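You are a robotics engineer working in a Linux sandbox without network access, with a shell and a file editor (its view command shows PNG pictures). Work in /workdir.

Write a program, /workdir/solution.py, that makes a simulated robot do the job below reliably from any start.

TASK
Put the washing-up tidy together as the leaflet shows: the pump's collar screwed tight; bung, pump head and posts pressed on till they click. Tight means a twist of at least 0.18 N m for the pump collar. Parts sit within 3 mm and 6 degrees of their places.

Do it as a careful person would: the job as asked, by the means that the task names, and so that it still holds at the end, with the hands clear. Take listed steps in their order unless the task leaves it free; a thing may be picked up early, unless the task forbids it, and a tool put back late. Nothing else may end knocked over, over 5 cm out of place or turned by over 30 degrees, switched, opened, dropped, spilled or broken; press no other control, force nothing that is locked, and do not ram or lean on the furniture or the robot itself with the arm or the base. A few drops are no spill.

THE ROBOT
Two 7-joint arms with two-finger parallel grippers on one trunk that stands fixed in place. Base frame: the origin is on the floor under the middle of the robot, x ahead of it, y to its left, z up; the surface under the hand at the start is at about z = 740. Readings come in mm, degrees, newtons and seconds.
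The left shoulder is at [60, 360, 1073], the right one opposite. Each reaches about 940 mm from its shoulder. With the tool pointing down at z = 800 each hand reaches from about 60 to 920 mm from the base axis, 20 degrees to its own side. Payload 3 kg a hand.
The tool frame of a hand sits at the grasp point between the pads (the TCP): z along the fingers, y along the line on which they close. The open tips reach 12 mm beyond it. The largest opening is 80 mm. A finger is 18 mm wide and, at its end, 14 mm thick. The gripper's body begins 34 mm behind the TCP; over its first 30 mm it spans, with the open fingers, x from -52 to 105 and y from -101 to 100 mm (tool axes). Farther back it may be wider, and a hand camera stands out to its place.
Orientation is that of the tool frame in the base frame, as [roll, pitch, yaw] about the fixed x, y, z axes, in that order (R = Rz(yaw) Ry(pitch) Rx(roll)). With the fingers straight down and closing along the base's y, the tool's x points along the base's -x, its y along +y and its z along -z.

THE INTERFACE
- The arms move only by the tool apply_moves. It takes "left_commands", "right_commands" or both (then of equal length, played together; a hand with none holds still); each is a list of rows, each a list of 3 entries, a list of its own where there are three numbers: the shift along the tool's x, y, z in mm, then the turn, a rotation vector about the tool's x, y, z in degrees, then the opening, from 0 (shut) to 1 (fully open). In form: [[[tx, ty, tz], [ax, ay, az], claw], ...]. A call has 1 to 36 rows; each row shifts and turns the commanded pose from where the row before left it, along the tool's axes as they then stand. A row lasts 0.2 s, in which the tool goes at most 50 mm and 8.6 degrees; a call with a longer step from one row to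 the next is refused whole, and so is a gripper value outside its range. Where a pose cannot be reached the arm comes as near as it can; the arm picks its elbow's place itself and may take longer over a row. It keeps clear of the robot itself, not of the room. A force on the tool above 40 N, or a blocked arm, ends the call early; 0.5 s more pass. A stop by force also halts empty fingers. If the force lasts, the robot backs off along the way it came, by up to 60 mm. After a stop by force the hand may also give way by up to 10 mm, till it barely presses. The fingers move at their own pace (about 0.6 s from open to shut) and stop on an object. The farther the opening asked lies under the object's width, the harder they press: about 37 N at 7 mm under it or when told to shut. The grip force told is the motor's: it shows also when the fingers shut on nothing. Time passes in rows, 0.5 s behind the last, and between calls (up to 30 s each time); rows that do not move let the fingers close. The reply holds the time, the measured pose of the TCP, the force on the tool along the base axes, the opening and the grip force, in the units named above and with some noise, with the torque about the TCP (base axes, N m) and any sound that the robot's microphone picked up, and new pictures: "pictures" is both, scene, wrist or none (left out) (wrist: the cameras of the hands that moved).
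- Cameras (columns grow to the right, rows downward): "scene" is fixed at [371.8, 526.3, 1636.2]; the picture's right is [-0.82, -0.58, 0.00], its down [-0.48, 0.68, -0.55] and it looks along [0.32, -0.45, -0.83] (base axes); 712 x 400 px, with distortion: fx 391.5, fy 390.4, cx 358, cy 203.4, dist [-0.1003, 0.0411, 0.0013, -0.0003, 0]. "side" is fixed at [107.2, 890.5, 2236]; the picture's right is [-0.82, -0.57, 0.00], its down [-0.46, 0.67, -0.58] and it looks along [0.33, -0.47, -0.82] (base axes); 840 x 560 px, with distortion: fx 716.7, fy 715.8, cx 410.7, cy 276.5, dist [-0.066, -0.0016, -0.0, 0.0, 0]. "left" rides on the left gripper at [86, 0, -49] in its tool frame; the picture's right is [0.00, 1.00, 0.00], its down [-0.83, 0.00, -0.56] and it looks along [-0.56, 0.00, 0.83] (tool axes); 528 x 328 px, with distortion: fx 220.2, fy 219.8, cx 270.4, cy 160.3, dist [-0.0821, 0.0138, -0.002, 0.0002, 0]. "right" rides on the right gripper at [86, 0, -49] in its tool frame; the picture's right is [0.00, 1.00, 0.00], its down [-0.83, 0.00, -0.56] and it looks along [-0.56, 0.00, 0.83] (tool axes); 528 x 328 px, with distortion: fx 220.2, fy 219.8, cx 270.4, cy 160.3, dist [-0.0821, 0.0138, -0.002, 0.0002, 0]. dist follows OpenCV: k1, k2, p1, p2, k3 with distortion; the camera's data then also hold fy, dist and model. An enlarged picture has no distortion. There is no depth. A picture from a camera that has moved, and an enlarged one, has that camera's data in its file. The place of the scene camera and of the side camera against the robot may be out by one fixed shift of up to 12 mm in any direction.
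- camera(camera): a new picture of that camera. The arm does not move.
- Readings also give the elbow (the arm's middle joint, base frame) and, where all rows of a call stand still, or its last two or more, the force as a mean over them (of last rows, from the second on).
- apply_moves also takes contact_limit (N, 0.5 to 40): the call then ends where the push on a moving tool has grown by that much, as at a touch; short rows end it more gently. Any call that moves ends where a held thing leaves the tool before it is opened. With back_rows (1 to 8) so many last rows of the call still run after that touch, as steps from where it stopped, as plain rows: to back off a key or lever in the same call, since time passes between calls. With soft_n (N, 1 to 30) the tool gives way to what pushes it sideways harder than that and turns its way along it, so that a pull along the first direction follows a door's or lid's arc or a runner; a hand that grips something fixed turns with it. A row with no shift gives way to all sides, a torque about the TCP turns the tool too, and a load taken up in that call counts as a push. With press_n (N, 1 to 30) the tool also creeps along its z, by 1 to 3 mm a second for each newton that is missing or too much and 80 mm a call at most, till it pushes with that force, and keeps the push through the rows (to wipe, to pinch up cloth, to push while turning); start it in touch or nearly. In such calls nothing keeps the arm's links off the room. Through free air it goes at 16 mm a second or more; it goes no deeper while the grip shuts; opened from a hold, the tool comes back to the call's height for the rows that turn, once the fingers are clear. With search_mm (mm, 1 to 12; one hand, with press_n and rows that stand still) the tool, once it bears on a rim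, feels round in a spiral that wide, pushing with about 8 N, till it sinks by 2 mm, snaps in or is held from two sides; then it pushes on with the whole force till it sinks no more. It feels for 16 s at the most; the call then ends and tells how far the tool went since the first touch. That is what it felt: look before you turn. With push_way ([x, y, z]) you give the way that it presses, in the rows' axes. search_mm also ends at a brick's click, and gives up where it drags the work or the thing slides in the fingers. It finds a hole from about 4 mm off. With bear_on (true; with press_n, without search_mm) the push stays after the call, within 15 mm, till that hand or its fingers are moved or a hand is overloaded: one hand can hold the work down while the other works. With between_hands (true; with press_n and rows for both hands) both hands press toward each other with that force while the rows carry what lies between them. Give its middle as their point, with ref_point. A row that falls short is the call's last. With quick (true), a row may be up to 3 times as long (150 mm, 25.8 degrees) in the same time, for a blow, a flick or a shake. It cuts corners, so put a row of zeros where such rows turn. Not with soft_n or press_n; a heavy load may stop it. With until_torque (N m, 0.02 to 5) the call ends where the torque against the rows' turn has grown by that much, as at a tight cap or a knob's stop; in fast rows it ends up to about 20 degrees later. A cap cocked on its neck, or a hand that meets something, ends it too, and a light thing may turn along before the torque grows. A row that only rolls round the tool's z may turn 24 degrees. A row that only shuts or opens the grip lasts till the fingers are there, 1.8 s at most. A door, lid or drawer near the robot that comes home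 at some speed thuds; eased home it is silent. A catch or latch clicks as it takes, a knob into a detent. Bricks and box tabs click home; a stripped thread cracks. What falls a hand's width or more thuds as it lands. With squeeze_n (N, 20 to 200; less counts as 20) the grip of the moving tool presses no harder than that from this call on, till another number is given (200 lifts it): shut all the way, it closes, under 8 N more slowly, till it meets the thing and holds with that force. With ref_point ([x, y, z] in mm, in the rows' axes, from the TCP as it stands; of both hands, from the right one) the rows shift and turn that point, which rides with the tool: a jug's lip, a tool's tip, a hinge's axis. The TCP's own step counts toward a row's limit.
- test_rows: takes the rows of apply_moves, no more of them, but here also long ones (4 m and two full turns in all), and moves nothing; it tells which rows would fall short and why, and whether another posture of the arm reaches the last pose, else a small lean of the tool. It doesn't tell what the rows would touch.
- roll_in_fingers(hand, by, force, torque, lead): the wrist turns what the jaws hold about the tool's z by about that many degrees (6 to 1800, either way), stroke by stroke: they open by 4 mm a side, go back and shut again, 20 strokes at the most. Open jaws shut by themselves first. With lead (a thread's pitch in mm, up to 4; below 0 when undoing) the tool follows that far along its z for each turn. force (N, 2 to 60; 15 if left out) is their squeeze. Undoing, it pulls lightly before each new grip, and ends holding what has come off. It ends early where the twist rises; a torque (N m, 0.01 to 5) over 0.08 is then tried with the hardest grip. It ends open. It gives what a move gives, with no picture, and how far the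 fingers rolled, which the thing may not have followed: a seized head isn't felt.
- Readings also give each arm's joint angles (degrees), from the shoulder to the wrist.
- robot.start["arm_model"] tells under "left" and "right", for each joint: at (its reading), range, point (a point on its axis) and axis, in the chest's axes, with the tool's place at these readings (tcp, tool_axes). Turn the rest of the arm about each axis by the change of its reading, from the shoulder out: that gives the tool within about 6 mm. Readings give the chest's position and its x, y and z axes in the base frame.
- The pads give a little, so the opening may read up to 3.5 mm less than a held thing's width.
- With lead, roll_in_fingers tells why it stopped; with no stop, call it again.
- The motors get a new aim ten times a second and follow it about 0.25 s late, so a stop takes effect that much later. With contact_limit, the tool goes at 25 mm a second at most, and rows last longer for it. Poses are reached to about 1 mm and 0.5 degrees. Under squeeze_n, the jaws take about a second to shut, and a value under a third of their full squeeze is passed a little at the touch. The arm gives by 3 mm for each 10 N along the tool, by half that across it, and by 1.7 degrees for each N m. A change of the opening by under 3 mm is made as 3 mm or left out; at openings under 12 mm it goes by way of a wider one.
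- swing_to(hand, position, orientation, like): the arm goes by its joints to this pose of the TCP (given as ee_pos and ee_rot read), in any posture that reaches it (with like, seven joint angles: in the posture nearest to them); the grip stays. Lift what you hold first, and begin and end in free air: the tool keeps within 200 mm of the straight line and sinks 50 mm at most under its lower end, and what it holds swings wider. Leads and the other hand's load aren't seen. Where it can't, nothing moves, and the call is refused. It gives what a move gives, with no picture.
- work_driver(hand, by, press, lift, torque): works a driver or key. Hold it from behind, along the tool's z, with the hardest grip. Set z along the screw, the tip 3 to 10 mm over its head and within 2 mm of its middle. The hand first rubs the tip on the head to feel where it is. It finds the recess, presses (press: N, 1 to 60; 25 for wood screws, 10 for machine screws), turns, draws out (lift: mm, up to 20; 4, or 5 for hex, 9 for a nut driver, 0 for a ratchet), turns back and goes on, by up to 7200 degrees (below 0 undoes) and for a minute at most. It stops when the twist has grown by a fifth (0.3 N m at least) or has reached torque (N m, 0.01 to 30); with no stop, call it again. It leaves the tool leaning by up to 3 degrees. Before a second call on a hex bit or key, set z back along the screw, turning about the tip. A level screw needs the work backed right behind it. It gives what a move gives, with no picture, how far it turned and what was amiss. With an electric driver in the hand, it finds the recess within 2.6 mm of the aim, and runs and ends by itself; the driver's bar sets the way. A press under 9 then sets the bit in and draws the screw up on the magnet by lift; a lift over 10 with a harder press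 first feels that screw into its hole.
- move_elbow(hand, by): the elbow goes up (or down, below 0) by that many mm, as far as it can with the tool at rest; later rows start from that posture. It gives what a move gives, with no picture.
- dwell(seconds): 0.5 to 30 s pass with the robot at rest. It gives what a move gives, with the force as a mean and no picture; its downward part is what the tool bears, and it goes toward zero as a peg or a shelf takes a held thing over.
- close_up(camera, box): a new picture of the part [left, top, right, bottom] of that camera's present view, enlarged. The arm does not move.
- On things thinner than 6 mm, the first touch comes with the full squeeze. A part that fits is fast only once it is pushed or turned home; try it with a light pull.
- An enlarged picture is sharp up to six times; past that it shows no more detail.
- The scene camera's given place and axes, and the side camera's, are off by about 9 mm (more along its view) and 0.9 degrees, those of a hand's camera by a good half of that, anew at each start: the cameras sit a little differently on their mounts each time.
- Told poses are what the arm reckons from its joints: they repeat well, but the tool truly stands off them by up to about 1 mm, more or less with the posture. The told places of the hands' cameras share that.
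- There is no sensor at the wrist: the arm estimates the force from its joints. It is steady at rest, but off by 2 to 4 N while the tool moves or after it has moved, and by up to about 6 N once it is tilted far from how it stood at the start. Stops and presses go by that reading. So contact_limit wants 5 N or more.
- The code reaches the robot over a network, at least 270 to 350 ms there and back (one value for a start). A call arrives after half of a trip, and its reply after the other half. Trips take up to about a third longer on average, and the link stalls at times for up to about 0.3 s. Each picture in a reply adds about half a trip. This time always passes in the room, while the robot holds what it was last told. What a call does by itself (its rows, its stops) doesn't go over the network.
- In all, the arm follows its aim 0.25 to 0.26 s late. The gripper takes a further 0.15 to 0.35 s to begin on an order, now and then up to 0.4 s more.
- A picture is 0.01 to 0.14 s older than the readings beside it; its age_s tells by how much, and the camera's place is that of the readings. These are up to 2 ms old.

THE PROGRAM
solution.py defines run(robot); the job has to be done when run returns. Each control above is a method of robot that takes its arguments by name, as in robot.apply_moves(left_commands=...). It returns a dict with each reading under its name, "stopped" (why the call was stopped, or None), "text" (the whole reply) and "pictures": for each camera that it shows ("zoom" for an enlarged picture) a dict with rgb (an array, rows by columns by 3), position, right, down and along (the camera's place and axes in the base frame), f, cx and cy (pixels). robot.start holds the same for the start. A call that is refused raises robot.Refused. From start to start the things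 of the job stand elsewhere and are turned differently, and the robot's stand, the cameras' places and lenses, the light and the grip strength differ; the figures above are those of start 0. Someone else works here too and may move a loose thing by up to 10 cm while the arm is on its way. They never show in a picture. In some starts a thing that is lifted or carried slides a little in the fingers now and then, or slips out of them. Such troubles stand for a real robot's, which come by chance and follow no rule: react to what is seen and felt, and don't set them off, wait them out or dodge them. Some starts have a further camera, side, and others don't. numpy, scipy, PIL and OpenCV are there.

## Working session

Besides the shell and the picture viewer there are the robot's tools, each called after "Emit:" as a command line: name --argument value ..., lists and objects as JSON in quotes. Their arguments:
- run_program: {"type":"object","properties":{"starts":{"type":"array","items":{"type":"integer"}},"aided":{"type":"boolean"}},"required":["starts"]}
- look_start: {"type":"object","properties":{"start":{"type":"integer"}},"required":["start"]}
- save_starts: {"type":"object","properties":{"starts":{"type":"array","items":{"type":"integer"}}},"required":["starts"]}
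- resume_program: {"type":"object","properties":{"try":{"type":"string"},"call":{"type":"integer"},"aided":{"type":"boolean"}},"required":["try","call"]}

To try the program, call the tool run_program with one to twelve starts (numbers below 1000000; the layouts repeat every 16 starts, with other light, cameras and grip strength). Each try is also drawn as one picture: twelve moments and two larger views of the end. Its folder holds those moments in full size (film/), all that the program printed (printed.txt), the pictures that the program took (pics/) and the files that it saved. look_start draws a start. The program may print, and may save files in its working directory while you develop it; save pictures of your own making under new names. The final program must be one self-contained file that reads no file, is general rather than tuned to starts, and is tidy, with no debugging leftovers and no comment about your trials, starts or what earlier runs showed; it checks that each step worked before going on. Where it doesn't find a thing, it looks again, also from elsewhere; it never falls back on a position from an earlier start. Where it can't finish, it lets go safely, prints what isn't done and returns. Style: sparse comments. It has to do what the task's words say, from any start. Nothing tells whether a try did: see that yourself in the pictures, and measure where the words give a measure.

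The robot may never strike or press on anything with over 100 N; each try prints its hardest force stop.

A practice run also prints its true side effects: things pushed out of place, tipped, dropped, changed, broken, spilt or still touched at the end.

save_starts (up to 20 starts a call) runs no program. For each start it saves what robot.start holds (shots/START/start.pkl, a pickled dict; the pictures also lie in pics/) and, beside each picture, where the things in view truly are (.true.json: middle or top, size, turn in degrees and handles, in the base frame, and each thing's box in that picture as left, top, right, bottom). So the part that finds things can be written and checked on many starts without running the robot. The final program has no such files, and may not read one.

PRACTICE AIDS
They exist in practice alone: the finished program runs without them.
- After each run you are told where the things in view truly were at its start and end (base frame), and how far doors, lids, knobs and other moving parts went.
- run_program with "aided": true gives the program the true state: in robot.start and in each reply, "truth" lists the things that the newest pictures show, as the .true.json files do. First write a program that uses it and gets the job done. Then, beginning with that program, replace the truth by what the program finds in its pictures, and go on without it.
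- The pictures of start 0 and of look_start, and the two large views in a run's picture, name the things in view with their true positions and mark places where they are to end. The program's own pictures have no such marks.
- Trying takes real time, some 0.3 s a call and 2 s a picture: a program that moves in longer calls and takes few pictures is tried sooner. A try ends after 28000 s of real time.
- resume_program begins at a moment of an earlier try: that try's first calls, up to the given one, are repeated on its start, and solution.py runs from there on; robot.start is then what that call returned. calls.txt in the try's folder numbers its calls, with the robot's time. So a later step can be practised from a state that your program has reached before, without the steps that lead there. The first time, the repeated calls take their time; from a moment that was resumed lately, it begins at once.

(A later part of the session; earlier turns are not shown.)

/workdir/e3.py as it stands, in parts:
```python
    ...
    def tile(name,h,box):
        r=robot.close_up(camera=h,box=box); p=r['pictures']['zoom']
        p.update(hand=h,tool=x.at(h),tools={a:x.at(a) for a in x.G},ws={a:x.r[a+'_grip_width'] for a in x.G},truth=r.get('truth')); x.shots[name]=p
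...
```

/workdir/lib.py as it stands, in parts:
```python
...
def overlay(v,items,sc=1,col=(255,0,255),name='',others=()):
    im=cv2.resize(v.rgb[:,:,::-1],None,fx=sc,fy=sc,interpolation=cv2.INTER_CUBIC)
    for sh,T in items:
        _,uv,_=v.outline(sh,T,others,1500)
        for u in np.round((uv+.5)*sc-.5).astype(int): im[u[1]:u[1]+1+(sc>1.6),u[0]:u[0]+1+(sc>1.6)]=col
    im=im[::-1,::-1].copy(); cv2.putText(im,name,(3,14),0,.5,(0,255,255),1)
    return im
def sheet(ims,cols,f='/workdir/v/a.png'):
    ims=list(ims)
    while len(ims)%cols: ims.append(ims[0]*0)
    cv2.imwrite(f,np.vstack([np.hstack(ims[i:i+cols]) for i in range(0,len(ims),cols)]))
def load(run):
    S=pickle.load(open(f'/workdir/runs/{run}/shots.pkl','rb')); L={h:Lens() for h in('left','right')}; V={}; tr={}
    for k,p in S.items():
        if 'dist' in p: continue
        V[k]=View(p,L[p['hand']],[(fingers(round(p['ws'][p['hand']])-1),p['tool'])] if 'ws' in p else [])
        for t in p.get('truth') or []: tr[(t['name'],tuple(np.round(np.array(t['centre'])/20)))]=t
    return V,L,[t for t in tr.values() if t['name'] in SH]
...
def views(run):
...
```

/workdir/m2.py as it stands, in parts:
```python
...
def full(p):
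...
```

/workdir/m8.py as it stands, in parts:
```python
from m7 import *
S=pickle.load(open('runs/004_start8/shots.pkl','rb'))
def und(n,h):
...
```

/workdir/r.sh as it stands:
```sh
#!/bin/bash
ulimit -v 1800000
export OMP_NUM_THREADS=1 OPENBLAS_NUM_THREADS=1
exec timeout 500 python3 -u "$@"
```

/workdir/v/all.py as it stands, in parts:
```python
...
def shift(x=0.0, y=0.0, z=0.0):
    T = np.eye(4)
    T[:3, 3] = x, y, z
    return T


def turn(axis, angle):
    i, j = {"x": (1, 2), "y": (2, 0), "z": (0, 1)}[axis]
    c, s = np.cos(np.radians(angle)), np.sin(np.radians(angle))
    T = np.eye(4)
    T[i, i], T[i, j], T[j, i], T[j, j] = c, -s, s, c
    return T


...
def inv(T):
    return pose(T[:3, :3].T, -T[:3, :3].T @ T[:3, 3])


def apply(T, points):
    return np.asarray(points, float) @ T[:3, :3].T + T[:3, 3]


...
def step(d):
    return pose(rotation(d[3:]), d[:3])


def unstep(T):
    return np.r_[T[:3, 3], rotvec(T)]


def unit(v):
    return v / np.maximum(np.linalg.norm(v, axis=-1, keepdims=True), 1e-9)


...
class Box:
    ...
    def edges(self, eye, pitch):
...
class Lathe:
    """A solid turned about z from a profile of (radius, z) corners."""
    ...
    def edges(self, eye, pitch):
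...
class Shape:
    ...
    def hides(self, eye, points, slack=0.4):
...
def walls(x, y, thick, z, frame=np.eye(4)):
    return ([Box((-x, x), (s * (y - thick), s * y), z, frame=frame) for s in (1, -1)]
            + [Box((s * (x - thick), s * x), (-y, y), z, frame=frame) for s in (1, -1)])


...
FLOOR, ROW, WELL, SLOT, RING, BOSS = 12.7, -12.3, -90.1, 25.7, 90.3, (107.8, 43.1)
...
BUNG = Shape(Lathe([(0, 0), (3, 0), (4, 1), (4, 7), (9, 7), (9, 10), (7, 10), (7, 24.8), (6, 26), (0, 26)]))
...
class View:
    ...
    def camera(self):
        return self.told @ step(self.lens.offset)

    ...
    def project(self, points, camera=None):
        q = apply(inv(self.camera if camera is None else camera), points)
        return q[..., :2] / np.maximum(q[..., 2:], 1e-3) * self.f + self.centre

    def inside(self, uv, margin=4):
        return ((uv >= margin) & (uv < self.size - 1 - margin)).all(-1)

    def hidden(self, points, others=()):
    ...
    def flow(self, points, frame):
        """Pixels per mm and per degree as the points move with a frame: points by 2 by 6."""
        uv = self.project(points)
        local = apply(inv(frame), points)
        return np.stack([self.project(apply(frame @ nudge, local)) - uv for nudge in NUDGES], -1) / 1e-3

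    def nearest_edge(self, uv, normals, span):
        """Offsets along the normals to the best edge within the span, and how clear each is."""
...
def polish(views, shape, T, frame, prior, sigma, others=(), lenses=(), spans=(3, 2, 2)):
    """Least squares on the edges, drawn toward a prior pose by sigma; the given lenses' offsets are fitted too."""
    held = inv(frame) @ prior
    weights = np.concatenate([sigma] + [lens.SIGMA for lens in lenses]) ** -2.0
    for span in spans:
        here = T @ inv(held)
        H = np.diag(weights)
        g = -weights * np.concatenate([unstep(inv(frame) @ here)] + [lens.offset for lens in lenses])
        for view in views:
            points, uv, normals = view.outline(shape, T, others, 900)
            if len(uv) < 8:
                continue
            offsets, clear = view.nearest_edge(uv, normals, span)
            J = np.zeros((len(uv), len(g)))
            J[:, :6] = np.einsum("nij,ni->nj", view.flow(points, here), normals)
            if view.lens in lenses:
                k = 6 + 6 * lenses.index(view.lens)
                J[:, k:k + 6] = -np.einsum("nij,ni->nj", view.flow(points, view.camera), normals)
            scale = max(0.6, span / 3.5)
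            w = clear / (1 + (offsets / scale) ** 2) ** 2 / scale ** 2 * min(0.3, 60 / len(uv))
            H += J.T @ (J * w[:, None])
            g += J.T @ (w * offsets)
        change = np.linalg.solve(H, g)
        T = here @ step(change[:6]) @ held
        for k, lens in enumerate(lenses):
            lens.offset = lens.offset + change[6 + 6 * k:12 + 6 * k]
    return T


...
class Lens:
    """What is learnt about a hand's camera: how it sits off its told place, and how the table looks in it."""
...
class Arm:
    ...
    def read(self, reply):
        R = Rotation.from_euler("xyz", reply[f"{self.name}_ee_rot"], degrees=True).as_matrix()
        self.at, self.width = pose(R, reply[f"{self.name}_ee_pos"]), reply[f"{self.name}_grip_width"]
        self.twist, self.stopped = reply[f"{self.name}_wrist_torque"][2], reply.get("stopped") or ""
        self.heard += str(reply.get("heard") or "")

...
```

```bash
cd /workdir && cat > t8.py <<'EOF'
from lib import *
V,L=views('013')
print(len(V))
seen=set()
for v in V.values():
    for t in v.d['truth']:
        if t['name'] not in seen: seen.add(t['name']); print({k:t[k] for k in t if k not in('box',)})
for v in list(V.values())[48:]:
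    b=[t for t in v.d['truth'] if t['name']=='tidy base']
    print(v.n,v.d['hand'],round(v.f),v.d['load'],b and (b[0]['centre'],b[0]['yaw']), v.camera[:3,3])
EOF
./r.sh t8.py; cat m7.py | head -80
```

```text
83
{'name': 'tidy base', 'centre': [596.0, -48.0, 758.0], 'size': [260.0, 120.0, 37.0], 'yaw': -3.0, 'tilt': 0, 'foot_top_z': [740.0, 777.0]}
{'name': 'square soap flask', 'centre': [854.0, 213.0, 788.0], 'size': [56.0, 56.0, 96.0], 'yaw': 6.0, 'tilt': 0, 'foot_top_z': [740.0, 836.0]}
{'name': 'pump tube', 'centre': [713.0, 250.0, 809.0], 'size': [27.0, 27.0, 120.0], 'yaw': -92.0, 'tilt': 0, 'foot_top_z': [749.0, 869.0]}
{'name': 'sponge divider', 'centre': [603.0, -354.0, 777.0], 'size': [12.0, 62.0, 64.0], 'yaw': -82.0, 'tilt': 0, 'foot_top_z': [745.0, 809.0]}
{'name': 'brush holder', 'centre': [697.0, -180.0, 779.0], 'size': [52.0, 52.0, 78.0], 'yaw': -118.0, 'tilt': 0, 'foot_top_z': [740.0, 818.0]}
{'name': 'bamboo bar', 'centre': [466.0, -253.0, 746.0], 'size': [236.0, 18.0, 12.0], 'yaw': 18.0, 'tilt': 0, 'foot_top_z': [740.0, 752.0]}
{'name': 'pump collar', 'centre': [616.0, 344.0, 754.0], 'size': [36.0, 36.0, 18.0], 'yaw': 6.0, 'tilt': 0, 'foot_top_z': [745.0, 763.0]}
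{'name': 'pump head', 'centre': [644.0, 227.0, 759.0], 'size': [26.0, 52.0, 28.0], 'yaw': 4.0, 'tilt': 0, 'foot_top_z': [745.0, 773.0]}
{'name': 'drain bung', 'centre': [608.0, 235.0, 759.0], 'size': [18.0, 18.0, 26.0], 'yaw': -92.0, 'tilt': 0, 'foot_top_z': [746.0, 772.0]}
{'name': 'rail post', 'centre': [722.0, -409.0, 827.0], 'size': [13.0, 13.0, 163.0], 'yaw': -82.0, 'tilt': 0, 'foot_top_z': [746.0, 909.0]}
{'name': 'rail insert', 'centre': [624.0, -392.0, 749.0], 'size': [255.0, 250.0, 19.0], 'yaw': -82.0, 'tilt': 0, 'foot_top_z': [740.0, 759.0]}
{'name': 'pump insert', 'centre': [639.0, 303.0, 785.0], 'size': [210.0, 230.0, 91.0], 'yaw': -92.0, 'tilt': 0, 'foot_top_z': [740.0, 831.0]}
{'name': 'tidy leaflet', 'centre': [915.0, -225.0, 873.0], 'size': [420.0, 193.0, 265.0], 'yaw': -90.0, 'tilt': 0, 'foot_top_z': [740.0, 1005.0]}
49 left 327 None ([596.0, -48.0, 758.0], -3.0) [ 666.72   52.7  1049.36]
50 left 283 None ([596.0, -48.0, 758.0], -3.0) [ 517.86   42.   1048.95]
51 left 271 None ([596.0, -48.0, 758.0], -3.0) [ 489.39 -104.83 1048.85]
52 right 268 None ([596.0, -48.0, 758.0], -3.0) [ 499.59   22.25 1044.95]
53 right 270 None ([596.0, -48.0, 758.0], -3.0) [ 484.59  -90.94 1044.54]
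54 right 451 None ([596.0, -48.0, 758.0], -3.0) [ 611.28 -172.65 1043.95]
55 right 197 None ([596.0, -48.0, 758.0], -3.0) [502.55 -54.55 914.7 ]
56 right 193 base ([491.0, 0.0, 782.0], 90.0) [ 502.97 -104.86  869.91]
57 right 196 None ([490.0, 1.0, 758.0], 90.0) [501.55 -92.16 915.5 ]
58 left 879 None ([490.0, 1.0, 758.0], 90.0) [514.93 225.83 905.1 ]
59 left 374 bung ([490.0, 1.0, 758.0], 90.0) [505.6   91.78 855.73]
60 left 641 bung ([490.0, 1.0, 758.0], 90.0) [601.24  94.88 848.85]
61 left 641 None ([490.0, 1.0, 758.0], 90.0) [601.41  96.38 898.4 ]
62 left 817 None ([490.0, 1.0, 758.0], 90.0) [602.91  93.45 894.21]
63 left 377 bung ([490.0, 1.0, 758.0], 90.0) [505.66  92.21 856.5 ]
64 left 382 bung ([490.0, 1.0, 758.0], 90.0) [504.66  92.79 843.27]
65 left 609 bung ([490.0, 1.0, 758.0], 90.0) [707.73  76.91 845.46]
66 left 610 None ([490.0, 1.0, 758.0], 90.0) [706.44  76.08 895.7 ]
67 right 792 None ([490.0, 1.0, 758.0], 90.0) [577.39 -51.95 889.22]
68 left 345 None ([490.0, 1.0, 758.0], 90.0) [ 602.18  127.58 1080.56]
69 left 347 None ([490.0, 1.0, 758.0], 90.0) [ 527.92  -26.62 1080.85]
70 right 823 None ([490.0, 1.0, 758.0], 90.0) [555.92 -23.23 889.46]
71 right 369 bung ([490.0, 1.0, 758.0], 90.0) [504.72 -90.59 852.59]
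72 right 610 bung ([490.0, 1.0, 758.0], 90.0) [690.79 -64.66 841.87]
73 right 616 None ([490.0, 1.0, 758.0], 90.0) [688.87 -62.2  891.32]
74 right 838 None ([490.0, 1.0, 758.0], 90.0) [666.8  -70.16 891.96]
75 right 367 bung ([490.0, 1.0, 758.0], 90.0) [503.94 -89.24 853.32]
76 right 635 bung ([490.0, 1.0, 758.0], 90.0) [668.9  -73.93 842.59]
77 right 660 None ([490.0, 1.0, 758.0], 90.0) [667.59 -71.03 891.49]
78 right 841 None ([490.0, 1.0, 758.0], 90.0) [667.14 -71.15 890.09]
79 right 362 bung ([490.0, 1.0, 758.0], 90.0) [503.33 -89.41 852.88]
80 right 630 bung ([490.0, 1.0, 758.0], 90.0) [668.06 -73.75 841.79]
81 right 657 None ([490.0, 1.0, 758.0], 90.0) [667.11 -72.47 890.08]
82 right 837 None ([490.0, 1.0, 758.0], 90.0) [665.97 -69.74 891.67]
83 right 363 bung ([490.0, 1.0, 758.0], 90.0) [504.07 -90.1  852.18]
from dev import *
Vs=load('004_start8'); pb=pickle.load(open('par_base3_19.3.pkl','rb'))
def C(v): return v.told@step(np.array([pb[f'{v.hand}{i}'] for i in range(6)])+[0,0,.8,0,0,0])
def grid(v,T,xr,yr,res,g=20,z=0,C=C):
    im=ortho(v,C(v),T,z,xr,yr,res).copy(); ov=im.copy()
    for x in range(int(np.ceil(xr[0]/g))*g,int(xr[1]),g):
        u=int((x-xr[0])/res); cv2.line(ov,(u,0),(u,im.shape[0]),(255,255,0),1); cv2.putText(im,str(x),(u+1,10),0,.35,(0,255,255),1); cv2.putText(ov,str(x),(u+1,10),0,.35,(0,255,255),1)
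    for y in range(int(np.ceil(yr[0]/g))*g,int(yr[1]),g):
        u=int((yr[1]-y)/res); cv2.line(ov,(0,u),(im.shape[1],u),(255,255,0),1); cv2.putText(im,str(y),(1,u-1),0,.35,(0,255,255),1); cv2.putText(ov,str(y),(1,u-1),0,.35,(0,255,255),1)
    return cv2.addWeighted(im,.7,ov,.3,0)
if __name__=='__main__':
    F=shift(500,60,1000)@turn('x',90)
    a=[grid(Vs[n],F,(-150,130),(-30,250),.5) for n in('H0z','H1z','H2z')]
    Tp=shift(639,303,745)@turn('z',-92); Tr=shift(624,-392,745)@turn('z',-82)
    b=[grid(Vs['T2bung'] if 0 else Vs[n],T,(-140,140),(-140,140),.5) for n,T in(('T0bung',Tp),('S0div0',Tr),('S1div0',Tr))]
    sheet(a,3)
```

```bash
cd /workdir && cat > t8.py <<'EOF'
from lib import *
V,L=views('013')
L['left'].offset=np.array([0.6,4.9,-5.5,.32,.38,-.07]); L['right'].offset=np.array([1.0,2.6,-2.2,.86,.08,.11])
b=shift(490,1,740)@turn('z',90)
sheet([overlay(V[k],[],1.6,name=str(k)) for k in(55,57,59,71)],2)
EOF
./r.sh t8.py; cat m5.py | head -70
```

```text
from m2 import *
par=pickle.load(open('par_base3_19.3.pkl','rb'))
def cam(v):
    g=v.name[:2]
    return v.told@step(np.array([par[f'{v.hand}{i}'] for i in range(6)]))@step(np.array([par[f'{g}@{i}'] for i in range(6)]))
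# edge profile across each side of the rim: positions of gradient peaks as rays in the cross-section
T=Tb(par)
for side,(o,u,nn) in dict(back=((0,60,0),(1,0,0),(0,1,0)),front=((0,-60,0),(1,0,0),(0,-1,0)),right=((130,0,0),(0,1,0),(1,0,0)),left=((-130,30,0),(0,.3,0),(-1,0,0))).items():
    o,u,nn=map(np.array,(o,u,nn)); print(side)
    for n,v in Vs.items():
        if n[0]!='R' or n[-1]=='w': continue
        C=cam(v); ds=np.arange(-14,14,.05); ss=np.linspace(-30,30,60)
        P=o+ss[:,None,None]*u+ds[None,:,None]*nn+[0,0,19]
        uv,_=v.proj(C,apply(T,P.reshape(-1,3))); uv=uv.reshape(len(ss),-1,2).astype(np.float32)
        ok=((uv>2)&(uv<[525,325])).all((1,2))
        if ok.sum()<40 or (side in('back','front') and n[2]!='1'): continue
        pr=cv2.remap(v.rgb.astype(np.float32),uv[...,0],uv[...,1],cv2.INTER_CUBIC)[ok].mean(0)
        g=np.gradient(cv2.GaussianBlur(pr.sum(1)[None]/3,(0,0),2)[0])/.05; a=np.abs(g)
        pk=[i for i in range(1,len(g)-1) if a[i]>a[i-1] and a[i]>=a[i+1] and a[i]>7]
        e=apply(inv(T),C[:3,3])-o
        print(' ',n,'tan %.2f'%((e@nn)/(e[2]-19)),[(round(float(ds[i]),2),int(g[i])) for i in pk])
```

View /workdir/v/a.png

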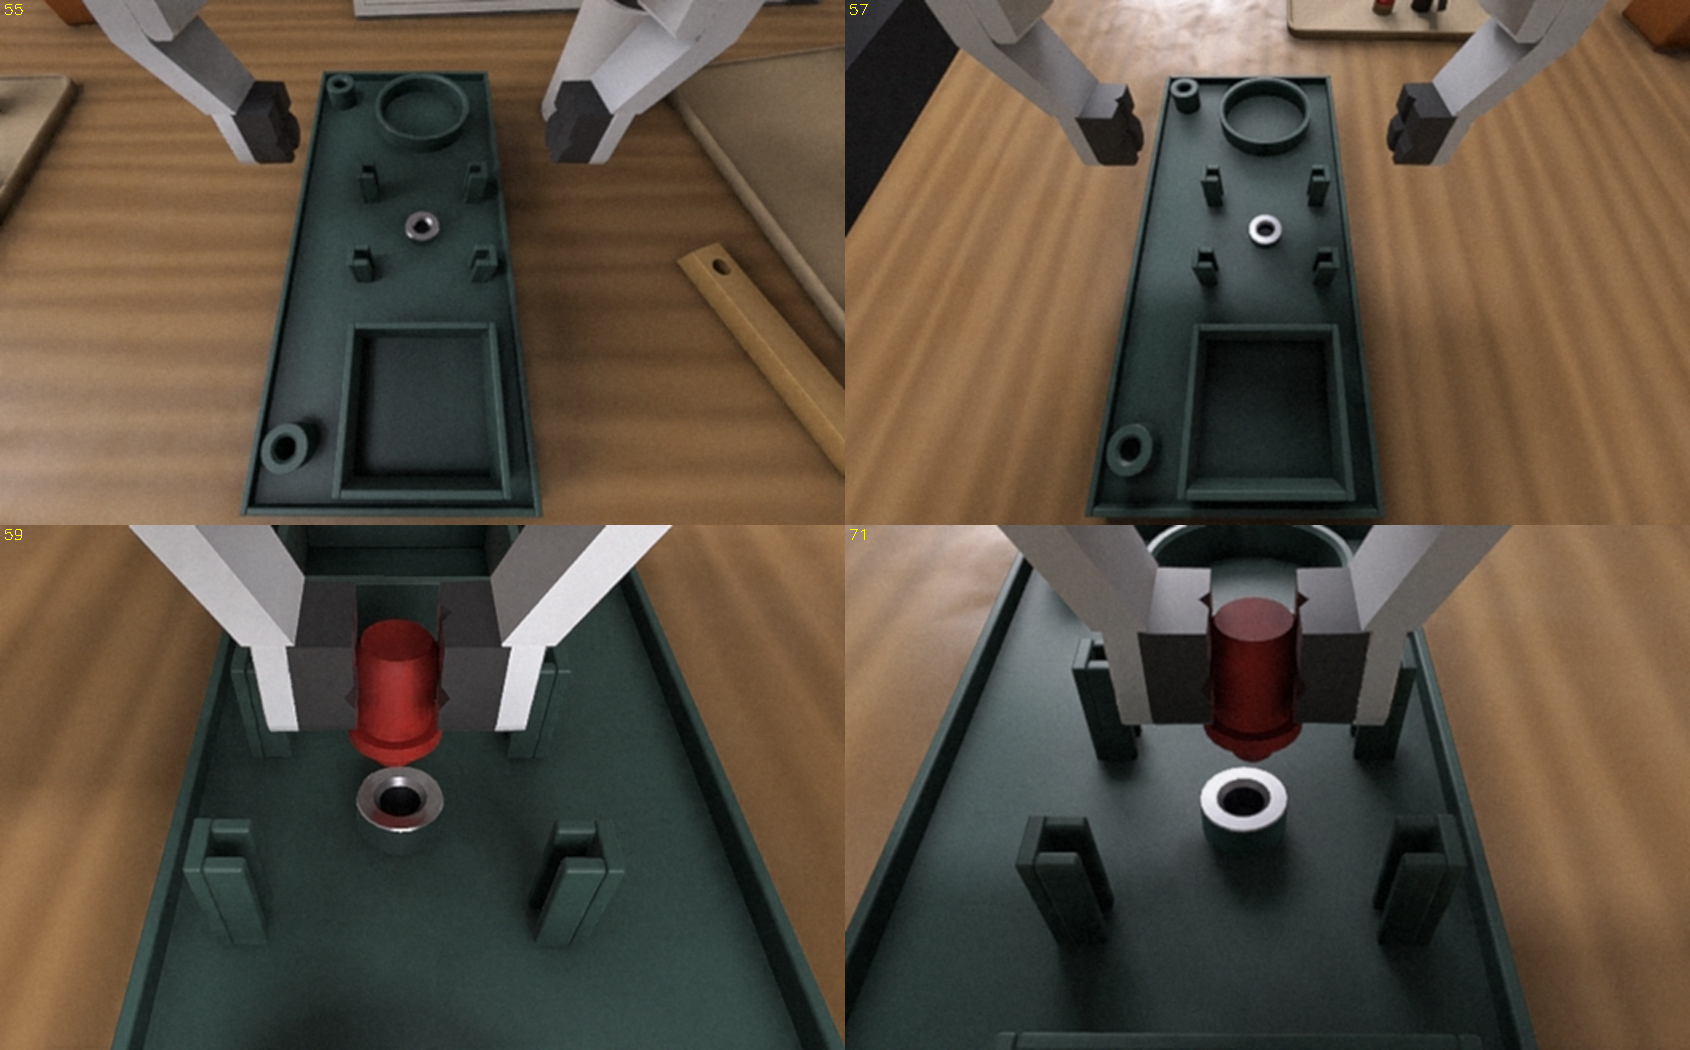

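```bash
cd /workdir && python3 - <<'EOF'
import json,glob,collections
S=collections.defaultdict(set)
for f in glob.glob('shots/*/pics/*.true.json')+glob.glob('shots/*/*.true.json'):
    d=json.load(open(f)); d=d if isinstance(d,list) else d.get('things',d)
    for t in d:
        if isinstance(t,dict) and 'size' in t: S[t['name']].add(tuple(t['size']))
for k,v in S.items(): print(k,sorted(v)[:4])
EOF
cat > t9.py <<'EOF'
from lib import *
import sys
V,L=views('013')
P=dict(X=130,Y=60,rt=2.7,rz=18,F=12.7,ROW=-12,WELL=-88,wo=31.6,wt=2.65,wz=34.8,SLOT=25,ci=2.7,co=5.5,c0=25.5,c1=34.5,c2=32,cz=36.9,BX=105.5,BY=42.3,br=8.9,bi=5.5,bh=4.3,bz=26.4,dz=20.2,dr=8.9,di=5.5,RING=88.3,ro=30.2,ri=26.8,rh=23.3,fx=128,fy=59)
def mk(p):
    F=p['F']
    def sock(x,y,top,r,i): return Lathe([(r,F),(r,top),(i,top),(p['bh'],top-1.3),(p['bh'],F)],shift(x,y))
    def ch(x,side):
        at=shift(x,p['ROW'])
        return [Box((s*p['ci'],s*p['co']),(side*p['c0'],side*p['c1']),(F,p['cz']),frame=at) for s in(1,-1)]+[Box((-p['co'],p['co']),(side*p['c2'],side*p['c1']),(F,p['cz']),frame=at)]
    return Shape(Box((-p['fx'],p['fx']),(-p['fy'],p['fy']),(0,F),1.5),*walls(p['X'],p['Y'],p['rt'],(F-1,p['rz'])),*walls(p['wo'],p['wo'],p['wt'],(F,p['wz']),shift(p['WELL'],p['ROW'])),
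      *[s for x in(-p['SLOT'],p['SLOT']) for side in(1,-1) for s in ch(x,side)],sock(-p['BX'],p['BY'],p['bz'],p['br'],p['bi']),sock(p['BX'],p['BY'],p['bz'],p['br'],p['bi']),sock(0,p['ROW'],p['dz'],p['dr'],p['di']),
      Lathe([(p['ro'],F),(p['ro'],p['rh']),(p['ri'],p['rh']),(p['ri'],F)],shift(p['RING'],p['ROW'])))
def raw(shape,eye,counts=None):
    out=[]
    for s,b in zip(shape.solids,shape.backs):
        p,t=s.edges(apply(b,eye),2.0); out.append((apply(s.frame,p),t@s.frame[:3,:3].T))
    return out
def linear(p,eye):
    sh=mk(p); r0=raw(sh,eye); J={}
    for k in p:
        for e in(1e-4,-1e-4):
            r1=raw(mk({**p,k:p[k]+e}),eye)
            if all(len(a[0])==len(b[0]) for a,b in zip(r0,r1)): J[k]=np.vstack([(b[0]-a[0])/e for a,b in zip(r0,r1)]); break
        else: J[k]=np.zeros((sum(len(a[0]) for a in r0),3))
    pts=np.vstack([a[0] for a in r0]); tan=np.vstack([a[1] for a in r0]); seen=~sh.hides(eye,pts)
    return pts[seen],tan[seen],np.stack([J[k][seen] for k in p],-1)
L['left'].offset=np.array([0.6,4.9,-5.5,.32,.38,-.07]); L['right'].offset=np.array([1.0,2.6,-2.2,.86,.08,.11])
B=[shift(596,-48,740)@turn('z',-3),shift(490,1,740)@turn('z',90)]; B0=list(B)
use=[(k,0) for k in range(49,56)]+[(k,1) for k in(57,59,63,64,68,69,71,75,79,83)]
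names=list(P); P0=dict(P); n=len(names); LS=[L['left'],L['right']]
for it,span in enumerate((6,5,4,3,3,2,2,2,2)):
    N=n+24; H=np.zeros((N,N)); g=np.zeros(N)
    w=np.r_[np.full(n,1/3.**2),np.tile(np.array([2,2,.3,.1,.1,1.])**-2,2),np.tile(Lens.SIGMA**-2.,2)]
    H+=np.diag(w); g-=w*np.r_[[P[k]-P0[k] for k in names],unstep(inv(B0[0])@B[0]),unstep(inv(B0[1])@B[1]),LS[0].offset,LS[1].offset]
    res=[]
    for k,b in use:
        v=V[k]; T=B[b]; pts,tan,Jp=linear(P,apply(inv(T),v.camera[:3,3])); W=apply(T,pts); uv=v.project(W)
        oth=[(BUNG,v.d['at']@v.d['held'])] if v.d['load']=='bung' else []
        keep=np.flatnonzero(v.inside(uv)); keep=keep[~v.hidden(W[keep],oth)]; W,uv,Jp=W[keep],uv[keep],Jp[keep]
        al=unit(v.project(W+.1*tan[keep]@T[:3,:3].T)-uv); nr=np.c_[-al[:,1],al[:,0]]
        off,cl=v.nearest_edge(uv,nr,span); fl=np.einsum('nij,ni->nj',v.flow(W,T),nr)
        J=np.zeros((len(uv),N)); J[:,:n]=np.einsum('ni,nik->nk',fl[:,:3],Jp); J[:,n+6*b:n+6*b+6]=fl
        j=n+12+6*LS.index(v.lens); J[:,j:j+6]=-np.einsum('nij,ni->nj',v.flow(W,v.camera),nr)
        sc=max(.6,span/3.5); ww=cl/(1+(off/sc)**2)**2/sc**2*.2; H+=J.T@(J*ww[:,None]); g+=J.T@(ww*off); res.append(np.mean((abs(off)<1)&(cl>.1)))
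    d=np.linalg.solve(H,g)
    for i,k in enumerate(names): P[k]+=d[i]
    for b in(0,1): B[b]=B[b]@step(d[n+6*b:n+6*b+6]); LS[b].offset=LS[b].offset+d[n+12+6*b:n+18+6*b]
    print(it,np.array(res))
sd=np.sqrt(np.diag(np.linalg.inv(H)))
print(' '.join('%s=%.2f(%.2f)'%(k,P[k],sd[i]) for i,k in enumerate(names)))
print([unstep(inv(a)@b) for a,b in zip(B0,B)],[l.offset for l in LS])
sh=mk(P); sheet([overlay(V[k],[(sh,B[b])],1.6,name=str(k)) for k,b in((49,0),(57,1),(59,1),(71,1))],2)
EOF
./r.sh t9.py
```

```text
tidy base [(260.0, 120.0, 37.0)]
square soap flask [(56.0, 56.0, 96.0)]
pump tube [(27.0, 27.0, 120.0)]
sponge divider [(12.0, 62.0, 64.0)]
brush holder [(52.0, 52.0, 78.0)]
bamboo bar [(236.0, 18.0, 12.0)]
pump collar [(36.0, 36.0, 18.0)]
pump head [(26.0, 52.0, 28.0)]
drain bung [(18.0, 18.0, 26.0)]
rail post [(13.0, 13.0, 163.0)]
rail insert [(255.0, 250.0, 19.0)]
pump insert [(210.0, 230.0, 91.0)]
tidy leaflet [(420.0, 193.0, 265.0)]
0 [0.57 0.59 0.6  0.56 0.6  0.49 0.47 0.63 0.28 0.28 0.28 0.55 0.63 0.3  0.32 0.35 0.26]
1 [0.67 0.7  0.7  0.69 0.66 0.64 0.66 0.76 0.44 0.42 0.47 0.69 0.72 0.63 0.58 0.6  0.56]
2 [0.75 0.76 0.77 0.76 0.75 0.7  0.73 0.8  0.49 0.5  0.5  0.8  0.84 0.73 0.75 0.76 0.69]
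3 [0.79 0.81 0.82 0.81 0.83 0.72 0.75 0.84 0.62 0.54 0.72 0.87 0.86 0.78 0.8  0.81 0.78]
4 [0.79 0.82 0.81 0.82 0.84 0.74 0.78 0.82 0.72 0.56 0.8  0.86 0.86 0.82 0.83 0.84 0.79]
5 [0.8  0.83 0.81 0.83 0.86 0.76 0.83 0.85 0.76 0.68 0.83 0.86 0.87 0.84 0.84 0.86 0.81]
6 [0.8  0.82 0.82 0.84 0.86 0.77 0.83 0.84 0.8  0.75 0.86 0.85 0.87 0.84 0.84 0.85 0.81]
7 [0.8  0.81 0.81 0.84 0.86 0.79 0.83 0.84 0.82 0.77 0.87 0.83 0.87 0.84 0.85 0.85 0.81]
8 [0.79 0.8  0.79 0.84 0.86 0.8  0.84 0.84 0.83 0.8  0.89 0.83 0.87 0.84 0.85 0.84 0.81]
X=128.73(0.05) Y=58.87(0.03) rt=2.70(0.02) rz=17.82(0.37) F=12.82(0.37) ROW=-12.14(0.03) WELL=-87.87(0.05) wo=31.39(0.03) wt=2.68(0.04) wz=34.18(0.35) SLOT=24.86(0.03) ci=2.53(0.04) co=5.21(0.03) c0=25.05(0.03) c1=34.23(0.03) c2=31.63(0.04) cz=36.35(0.36) BX=104.64(0.07) BY=41.68(0.07) br=8.80(0.05) bi=4.27(0.11) bh=4.28(0.07) bz=26.28(0.40) dz=20.51(0.36) dr=8.84(0.03) di=5.27(0.06) RING=87.70(0.07) ro=29.86(0.05) ri=26.61(0.06) rh=23.69(0.39) fx=126.19(0.09) fy=58.52(0.10)
[array([ 0.69,  0.28,  0.  , -0.16, -0.03, -0.27]), array([-0.12, -0.33,  0.08, -0.14,  0.03, -0.27])] [array([ 1.78,  4.75, -5.33,  0.36,  0.25, -0.1 ]), array([ 0.36,  1.19, -1.14,  0.56,  0.14,  0.13])]
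```

View /workdir/v/a.png

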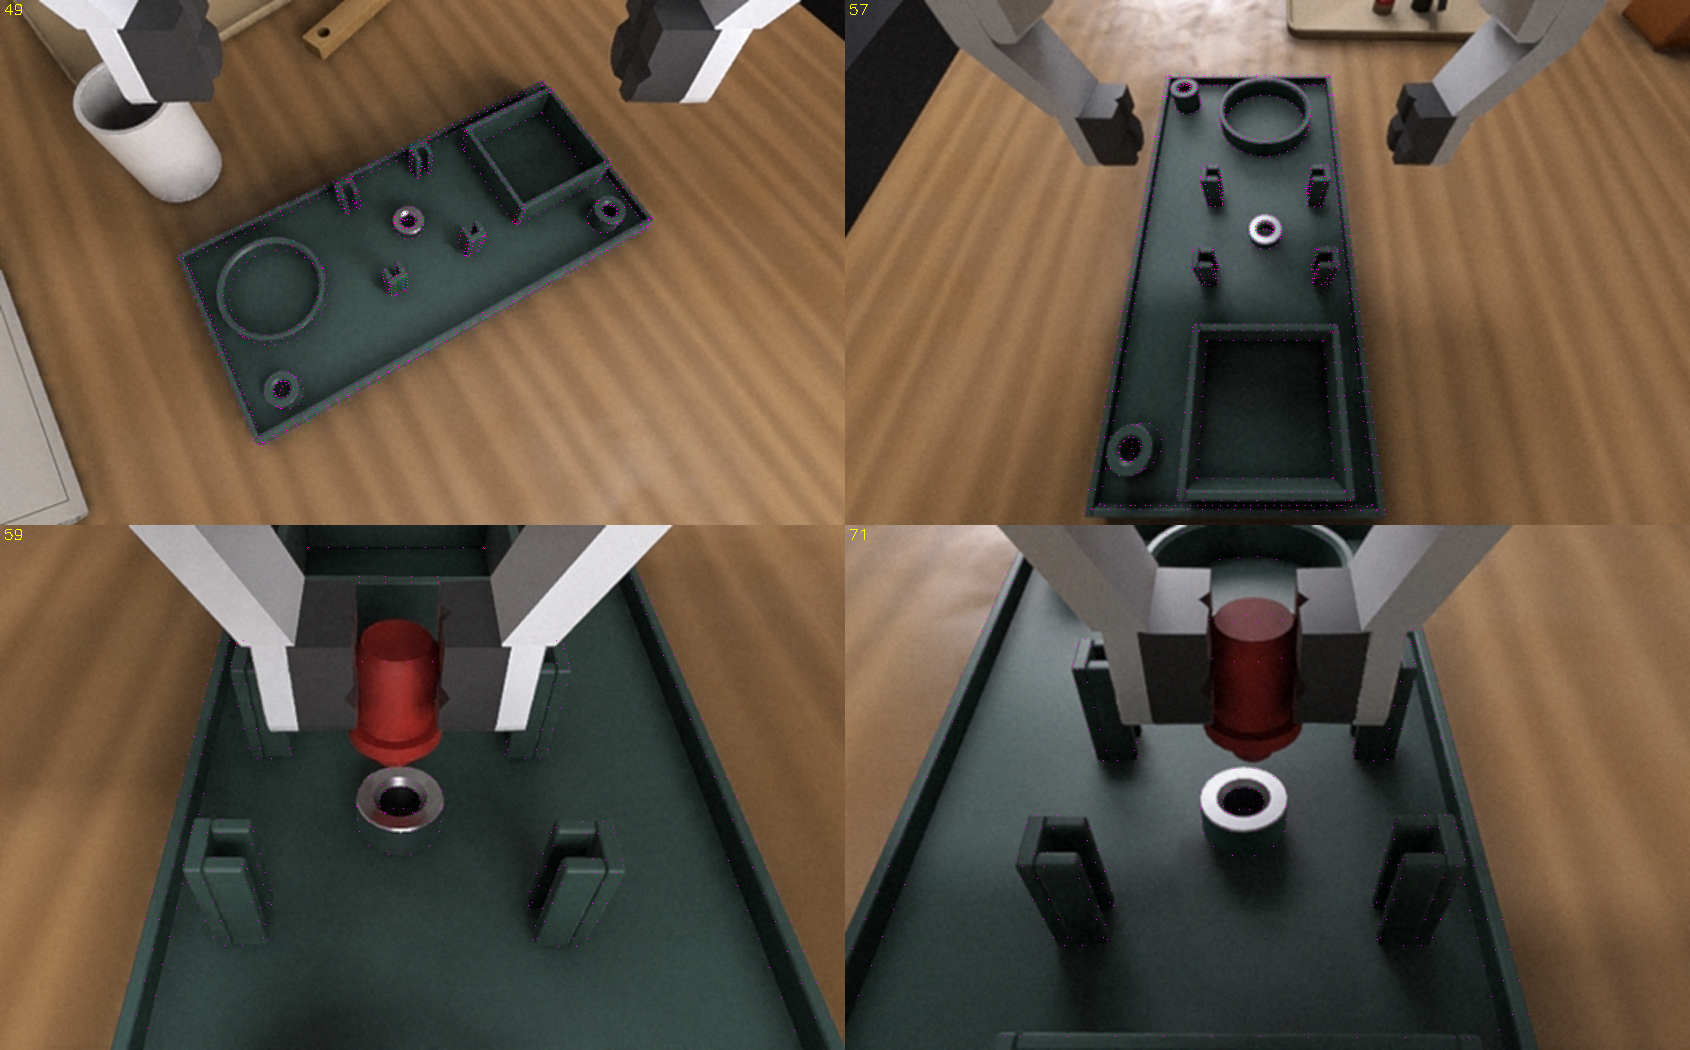

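```bash
cd /workdir && ls runs; ls runs/004_start8 runs/007* runs/008* | head -80; cat m2.py | head -60
```

```text
002_start0
003_start0
004_start8
005_start0
006_start0
006_start8
007_start24
008_start24
009_start24
010_start32
010_start33
010_start34
010_start35
010_start36
010_start37
010_start38
010_start39
011_start24
012_start24
013_start24
runs/004_start8:
F0.png
F0z.png
F1.png
F1z.png
F2.png
F2z.png
F3.png
F3z.png
H0.png
H0z.png
H1z.png
H2z.png
L0.png
L0w.png
L1.png
L1w.png
L2.png
L2w.png
L3.png
L3w.png
L4.png
L4w.png
R0.png
R00.png
R01.png
R02.png
R0w.png
R1.png
R10.png
R11.png
R12.png
R1w.png
R2.png
R20.png
R21.png
R22.png
R2w.png
R3.png
R30.png
R31.png
R32.png
R3w.png
R4.png
R40.png
R41.png
R42.png
R4w.png
R5.png
R50.png
R51.png
R52.png
R5w.png
R6.png
R60.png
R61.png
R62.png
R6w.png
S0.png
S0cup.png
S0div0.png
S0div1.png
S0postB.png
S0postT.png
S1.png
S1div0.png
S1div1.png
S1postB.png
S1postT.png
T0.png
T0bung.png
T0collar.png
T0flask.png
T0head.png
T0tube.png
T1.png
T1bung.png
T1collar.png
T1flask.png
T1head.png
from dev import *
Vs=load('004_start8')
def Tb(p): return shift(p['x'],p['y'],740+p['z'])@turn('z',p['a'])
def outer(p): return Shape(Box((-130,130),(-60,60),(4,p['rim']))),Tb(p)
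def full(p):
    fl,rim,t=p['fl'],p['rim'],p['rt']; X,Y=p['X'],p['Y']
    S=[Box((-130,130),(-60,60),(p['z0'],fl),radius=1.5)]
    S+=[Box((-X,X),(s*(Y-t),s*Y),(fl-1,rim)) for s in(1,-1)]+[Box((s*(X-t),s*X),(-Y,Y),(fl-1,rim)) for s in(1,-1)]
    wx,wy,a,b,h=p['wx'],p['wy'],p['wi'],p['wo'],p['wh']
    S+=[Box((wx-b,wx+b),(wy+s*a,wy+s*b),(fl,h)) for s in(1,-1)]+[Box((wx+s*a,wx+s*b),(wy-b,wy+b),(fl,h)) for s in(1,-1)]
    for sx in(1,-1):
        for sy in(1,-1):
            cx=sx*p['cx']; cy=p['cy']
            S+=[Box((cx+s*p['ci'],cx+s*p['co']),(cy+sy*p['c0'],cy+sy*p['c2']),(fl,p['ch'])) for s in(1,-1)]
            S+=[Box((cx-p['co'],cx+p['co']),(cy+sy*p['c1'],cy+sy*p['c2']),(fl,p['ch']))]
        S+=[Lathe([(p['pr'],fl),(p['pr'],p['ph']),(p['pc'],p['ph']),(p['pi'],p['ph']-p['pd']),(p['pi'],fl)],shift(sx*p['px'],p['py']))]
    S+=[Lathe([(p['dr'],fl),(p['dr'],p['dh']),(p['dc'],p['dh']),(p['di'],p['dh']-p['dd']),(p['di'],fl)],shift(p['dx'],p['dy']))]
    S+=[Lathe([(p['ur'],fl),(p['ur'],p['uh']),(p['uc'],p['uh']),(p['ui'],p['uh']-p['ud']),(p['ui'],fl)],shift(p['ux'],p['uy']))]
    return Shape(*S),Tb(p)
if __name__=='__main__':
    par=dict(x=596,y=-48,z=0,a=-3,rim=17)
    sig=dict(x=.3,y=.3,a=1,rim=3,z=.01)
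    for h in('left','right'):
        for i in range(6): par[f'{h}{i}']=0; sig[f'{h}{i}']=5 if i<3 else .6
    W=[v for k,v in Vs.items() if k[0] in'RL' and k[-1]=='w']
    cam,sd=bundle([(outer,W,['x','y','a','rim'])],par,sig,[14,12,10,8,6,5,4,4])
    print({k:round(v,2) for k,v in par.items()})
    sh=dict(fl=12,rt=2.5,X=130,Y=60,z0=4,wx=-90,wy=-12,wi=28.8,wo=32,wh=34,cx=26,cy=-12,ci=2.7,co=5.7,c0=25,c1=31.5,c2=34.5,ch=37,pr=9,ph=28,pc=5.3,pi=4.2,pd=1.2,px=107,py=44,dr=9,dh=24,dc=5.3,di=4.2,dd=1.2,dx=0,dy=-12,ur=30,uh=24,uc=28,ui=26.8,ud=1.2,ux=88,uy=-12)
    par.update(sh); sig.update({k:1.5 for k in sh}); sig['X']=sig['Y']=.3
    Z=[v for k,v in Vs.items() if k[0]=='R' and k[-1]!='w']
    cam,sd=bundle([(full,W,['x','y','a','rim']+list(sh))],par,sig,[4,3,3,2.5,2])
    print({k:round(float(v),2) for k,v in par.items()})
    pickle.dump(par,open('par_base.pkl','wb'))
    sheet([overlay(Vs[n],cam(Vs[n],par),[full(par)],1.3) for n in['R30','R31','R32','R60','R61','R62']],3)
```

```bash
cd /workdir && cat > t10.py <<'EOF'
import sys
src=open('t9.py').read()
head=src[:src.index("L['left'].offset=np.array")].replace("V,L=views('013')","")
exec(head)
S=pickle.load(open('runs/004_start8/shots.pkl','rb')); print([(k,round(p['f'])) for k,p in S.items() if 'dist' not in p][:80])
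V,L,tr=load('004_start8')
pb=pickle.load(open('par_base3_19.3.pkl','rb')); print({k:round(float(v),2) for k,v in pb.items()})
EOF
./r.sh t10.py; grep -n "def bundle" -A45 dev.py | head -80
```

```text
[('R0w', 259), ('R00', 614), ('R01', 645), ('R02', 645), ('R1w', 259), ('R10', 618), ('R11', 645), ('R12', 635), ('R2w', 259), ('R20', 630), ('R21', 645), ('R22', 627), ('R3w', 259), ('R30', 623), ('R31', 645), ('R32', 634), ('R4w', 259), ('R40', 635), ('R41', 645), ('R42', 625), ('R5w', 259), ('R50', 642), ('R51', 645), ('R52', 612), ('R6w', 259), ('R60', 622), ('R61', 645), ('R62', 632), ('S0div0', 843), ('S0div1', 834), ('S0postT', 839), ('S0postB', 863), ('S0cup', 718), ('S1div0', 842), ('S1div1', 856), ('S1postT', 842), ('S1postB', 868), ('L0w', 259), ('L1w', 259), ('L2w', 259), ('L3w', 259), ('L4w', 259), ('T0bung', 1282), ('T0collar', 1274), ('T0head', 1295), ('T0tube', 852), ('T0flask', 850), ('T1bung', 1306), ('T1collar', 1265), ('T1head', 1314), ('T1tube', 849), ('T1flask', 815), ('T2bung', 1278), ('T2collar', 1300), ('T2head', 1280), ('T2tube', 848), ('T2flask', 790), ('F0z', 443), ('F1z', 443), ('F2z', 604), ('F3z', 605), ('H0z', 299), ('H1z', 299), ('H2z', 299)]
{'x': 596.12, 'y': -48.28, 'z': 0.0, 'a': -3.13, 'rim': 17.95, 'left0': -2.66, 'left1': -2.81, 'left2': -1.66, 'left3': -0.37, 'left4': 0.2, 'left5': -0.11, 'right0': -1.62, 'right1': 4.35, 'right2': -6.24, 'right3': -0.14, 'right4': 0.36, 'right5': -0.12, 'fl': 12.59, 'rt': 2.69, 'X': 132.64, 'Y': 60.62, 'z0': -0.29, 'wx': -90.36, 'wy': -12.41, 'wi': 29.72, 'wo': 32.35, 'wh': 34.82, 'cx': 25.77, 'cy': -12.41, 'ci': 2.72, 'co': 5.57, 'c0': 25.97, 'c1': 32.62, 'c2': 35.38, 'ch': 36.85, 'pr': 9.12, 'ph': 26.54, 'pc': 5.53, 'pi': 4.31, 'pd': 1.21, 'px': 108.02, 'py': 43.16, 'dr': 9.07, 'dh': 20.27, 'dc':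 5.62, 'di': 4.37, 'dd': 1.65, 'dx': 0.02, 'dy': -12.4, 'ur': 30.87, 'uh': 23.35, 'uc': 27.35, 'ui': 27.38, 'ud': 0.18, 'ux': 90.62, 'uy': -12.43, 'R0@0': -0.39, 'R0@1': 0.29, 'R0@2': 0.05, 'R0@3': -0.07, 'R0@4': -0.09, 'R0@5': -0.05, 'R1@0': -0.4, 'R1@1': -0.65, 'R1@2': -1.0, 'R1@3': 0.06, 'R1@4': 0.19, 'R1@5': 0.08, 'R2@0': 0.45, 'R2@1': -0.19, 'R2@2': 0.0, 'R2@3': 0.13, 'R2@4': -0.07, 'R2@5': -0.06, 'R3@0': -0.05, 'R3@1': -0.35, 'R3@2': 0.08, 'R3@3': -0.08, 'R3@4': -0.05, 'R3@5': -0.01, 'R4@0': -0.02, 'R4@1': 0.0, 'R4@2': -0.5, 'R4@3': -0.03, 'R4@4': 0.01, 'R4@5': 0.05, 'R5@0': 0.55, 'R5@1': 0.42, 'R5@2': 0.64, 'R5@3': -0.01, 'R5@4': 0.06, 'R5@5': 0.02, 'R6@0': -0.15, 'R6@1': 0.49, 'R6@2': 0.72, 'R6@3': 0.0, 'R6@4': -0.05, 'R6@5': -0.02, 'L0@0': -0.07, 'L0@1': 0.11, 'L0@2': 0.04, 'L0@3': 0.02, 'L0@4': -0.02, 'L0@5': 0.01, 'L1@0': -0.16, 'L1@1': -0.08, 'L1@2': 0.18, 'L1@3': -0.02, 'L1@4': 0.0, 'L1@5': -0.01, 'L2@0': 0.17, 'L2@1': 0.08, 'L2@2': 0.15, 'L2@3': 0.0, 'L2@4': -0.03, 'L2@5': 0.01, 'L3@0': -0.01, 'L3@1': -0.16, 'L3@2': -0.44, 'L3@3': -0.02, 'L3@4': 0.01, 'L3@5': -0.02, 'L4@0': 0.06, 'L4@1': 0.03, 'L4@2': 0.05, 'L4@3': 0.01, 'L4@4': 0.04, 'L4@5': 0.02}
46:def bundle(objs,par,sig,sched,verbose=True,px=7):
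47-    """objs: list of (build(par)->(shape,T), views, keys).  par: dict of floats; camera terms '<hand>0..5'; per view terms '<view>@0..5'"""
48-    keys=[k for k in par if sig.get(k,0)>0]; p0=dict(par); ix={k:i for i,k in enumerate(keys)}
49-    def cam(v,par):
50-        T=v.told@step(np.array([par.get(f'{v.hand}{i}',0) for i in range(6)]))
51-        g=getattr(v,'group',v.name)
52-        if f'{g}@0' in par: T=T@step(np.array([par.get(f'{g}@{i}',0) for i in range(6)]))
53-        return T
54-    for L in sched:
55-        H=np.diag([1/sig[k]**2 for k in keys]); b=np.array([(p0[k]-par[k])/sig[k]**2 for k in keys]); stats=[]
56-        for build,views,oks in objs:
57-            oks=[k for k in oks if k in ix]
58-            sh,T=build(par); pert={k:build({**par,k:par[k]+1e-3}) for k in oks}
59-            for v in views:
60-                C=cam(v,par); eye=apply(inv(T),C[:3,3]); pitch=px*np.linalg.norm(eye-sh.middle)/v.f
61-                fr=Frozen(); fr.record(); P,t=raw_edges(sh,eye,pitch); fr.done()
62-                uv,z=v.proj(C,apply(T,P)); uv2,_=v.proj(C,apply(T,P+.1*t))
63-                h,w_=v.img.shape[:2]
64-                ok=~sh.hides(eye,P)&(z>10)&(uv[:,0]>5)&(uv[:,1]>5)&(uv[:,0]<w_-6)&(uv[:,1]<h-6)
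65-                if hasattr(v,'occ'):
66-                    for osh,oT in v.occ(par): ok&=~osh.hides(apply(inv(oT),C[:3,3]),apply(inv(oT)@T,P))
67-                if ok.sum()<5: continue
68-                d=unit(uv2-uv)[ok]; n=np.c_[-d[:,1],d[:,0]]; uv=uv[ok]
69-                off,w=search(v,uv,n,L)
70-                J=np.zeros((len(uv),len(keys)))
71-                for k in oks:
72-                    s2,T2=pert[k]; fr.replay()
73-                    try: P2,_=raw_edges(s2,apply(inv(T2),C[:3,3]),pitch)
74-                    except StopIteration: P2=P[:1]
75-                    fr.done()
76-                    if len(P2)==len(P): J[:,ix[k]]=((v.proj(C,apply(T2,P2[ok]))[0]-uv)*n).sum(1)/1e-3
77-                g=getattr(v,'group',v.name)
78-                for k in [f'{v.hand}{i}' for i in range(6)]+[f'{g}@{i}' for i in range(6)]:
79-                    if k in ix: J[:,ix[k]]=((v.proj(cam(v,{**par,k:par[k]+1e-3}),apply(T,P[ok]))[0]-uv)*n).sum(1)/1e-3
80-                s=max(.5,L/4); ww=w/(1+(off/s)**2)**2/s**2*.3
81-                H+=J.T@(J*ww[:,None]); b+=J.T@(ww*off); stats.append((np.median(np.abs(off[w>.5])) if (w>.5).any() else 9,((np.abs(off)<1)&(w>.3)).mean()))
82-        dx=np.linalg.solve(H,b)
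83-        for k in keys: par[k]+=dx[ix[k]]
84-        if verbose: print(L,np.mean(stats,0),np.abs(dx).max().round(3))
85-    sd=np.sqrt(np.diag(np.linalg.inv(H)))
86-    return cam,{k:sd[ix[k]] for k in keys}
87-def overlay(v,C,items,sc=1,px=4,col=(255,0,255)):
88-    im=cv2.resize(v.rgb[:,:,::-1],None,fx=sc,fy=sc,interpolation=cv2.INTER_CUBIC)
89-    for sh,T in items:
90-        eye=apply(inv(T),C[:3,3]); P,t=sh.edges(eye,px*np.linalg.norm(eye-sh.middle)/v.f)
91-        uv,z=v.proj(C,apply(T,P))
```

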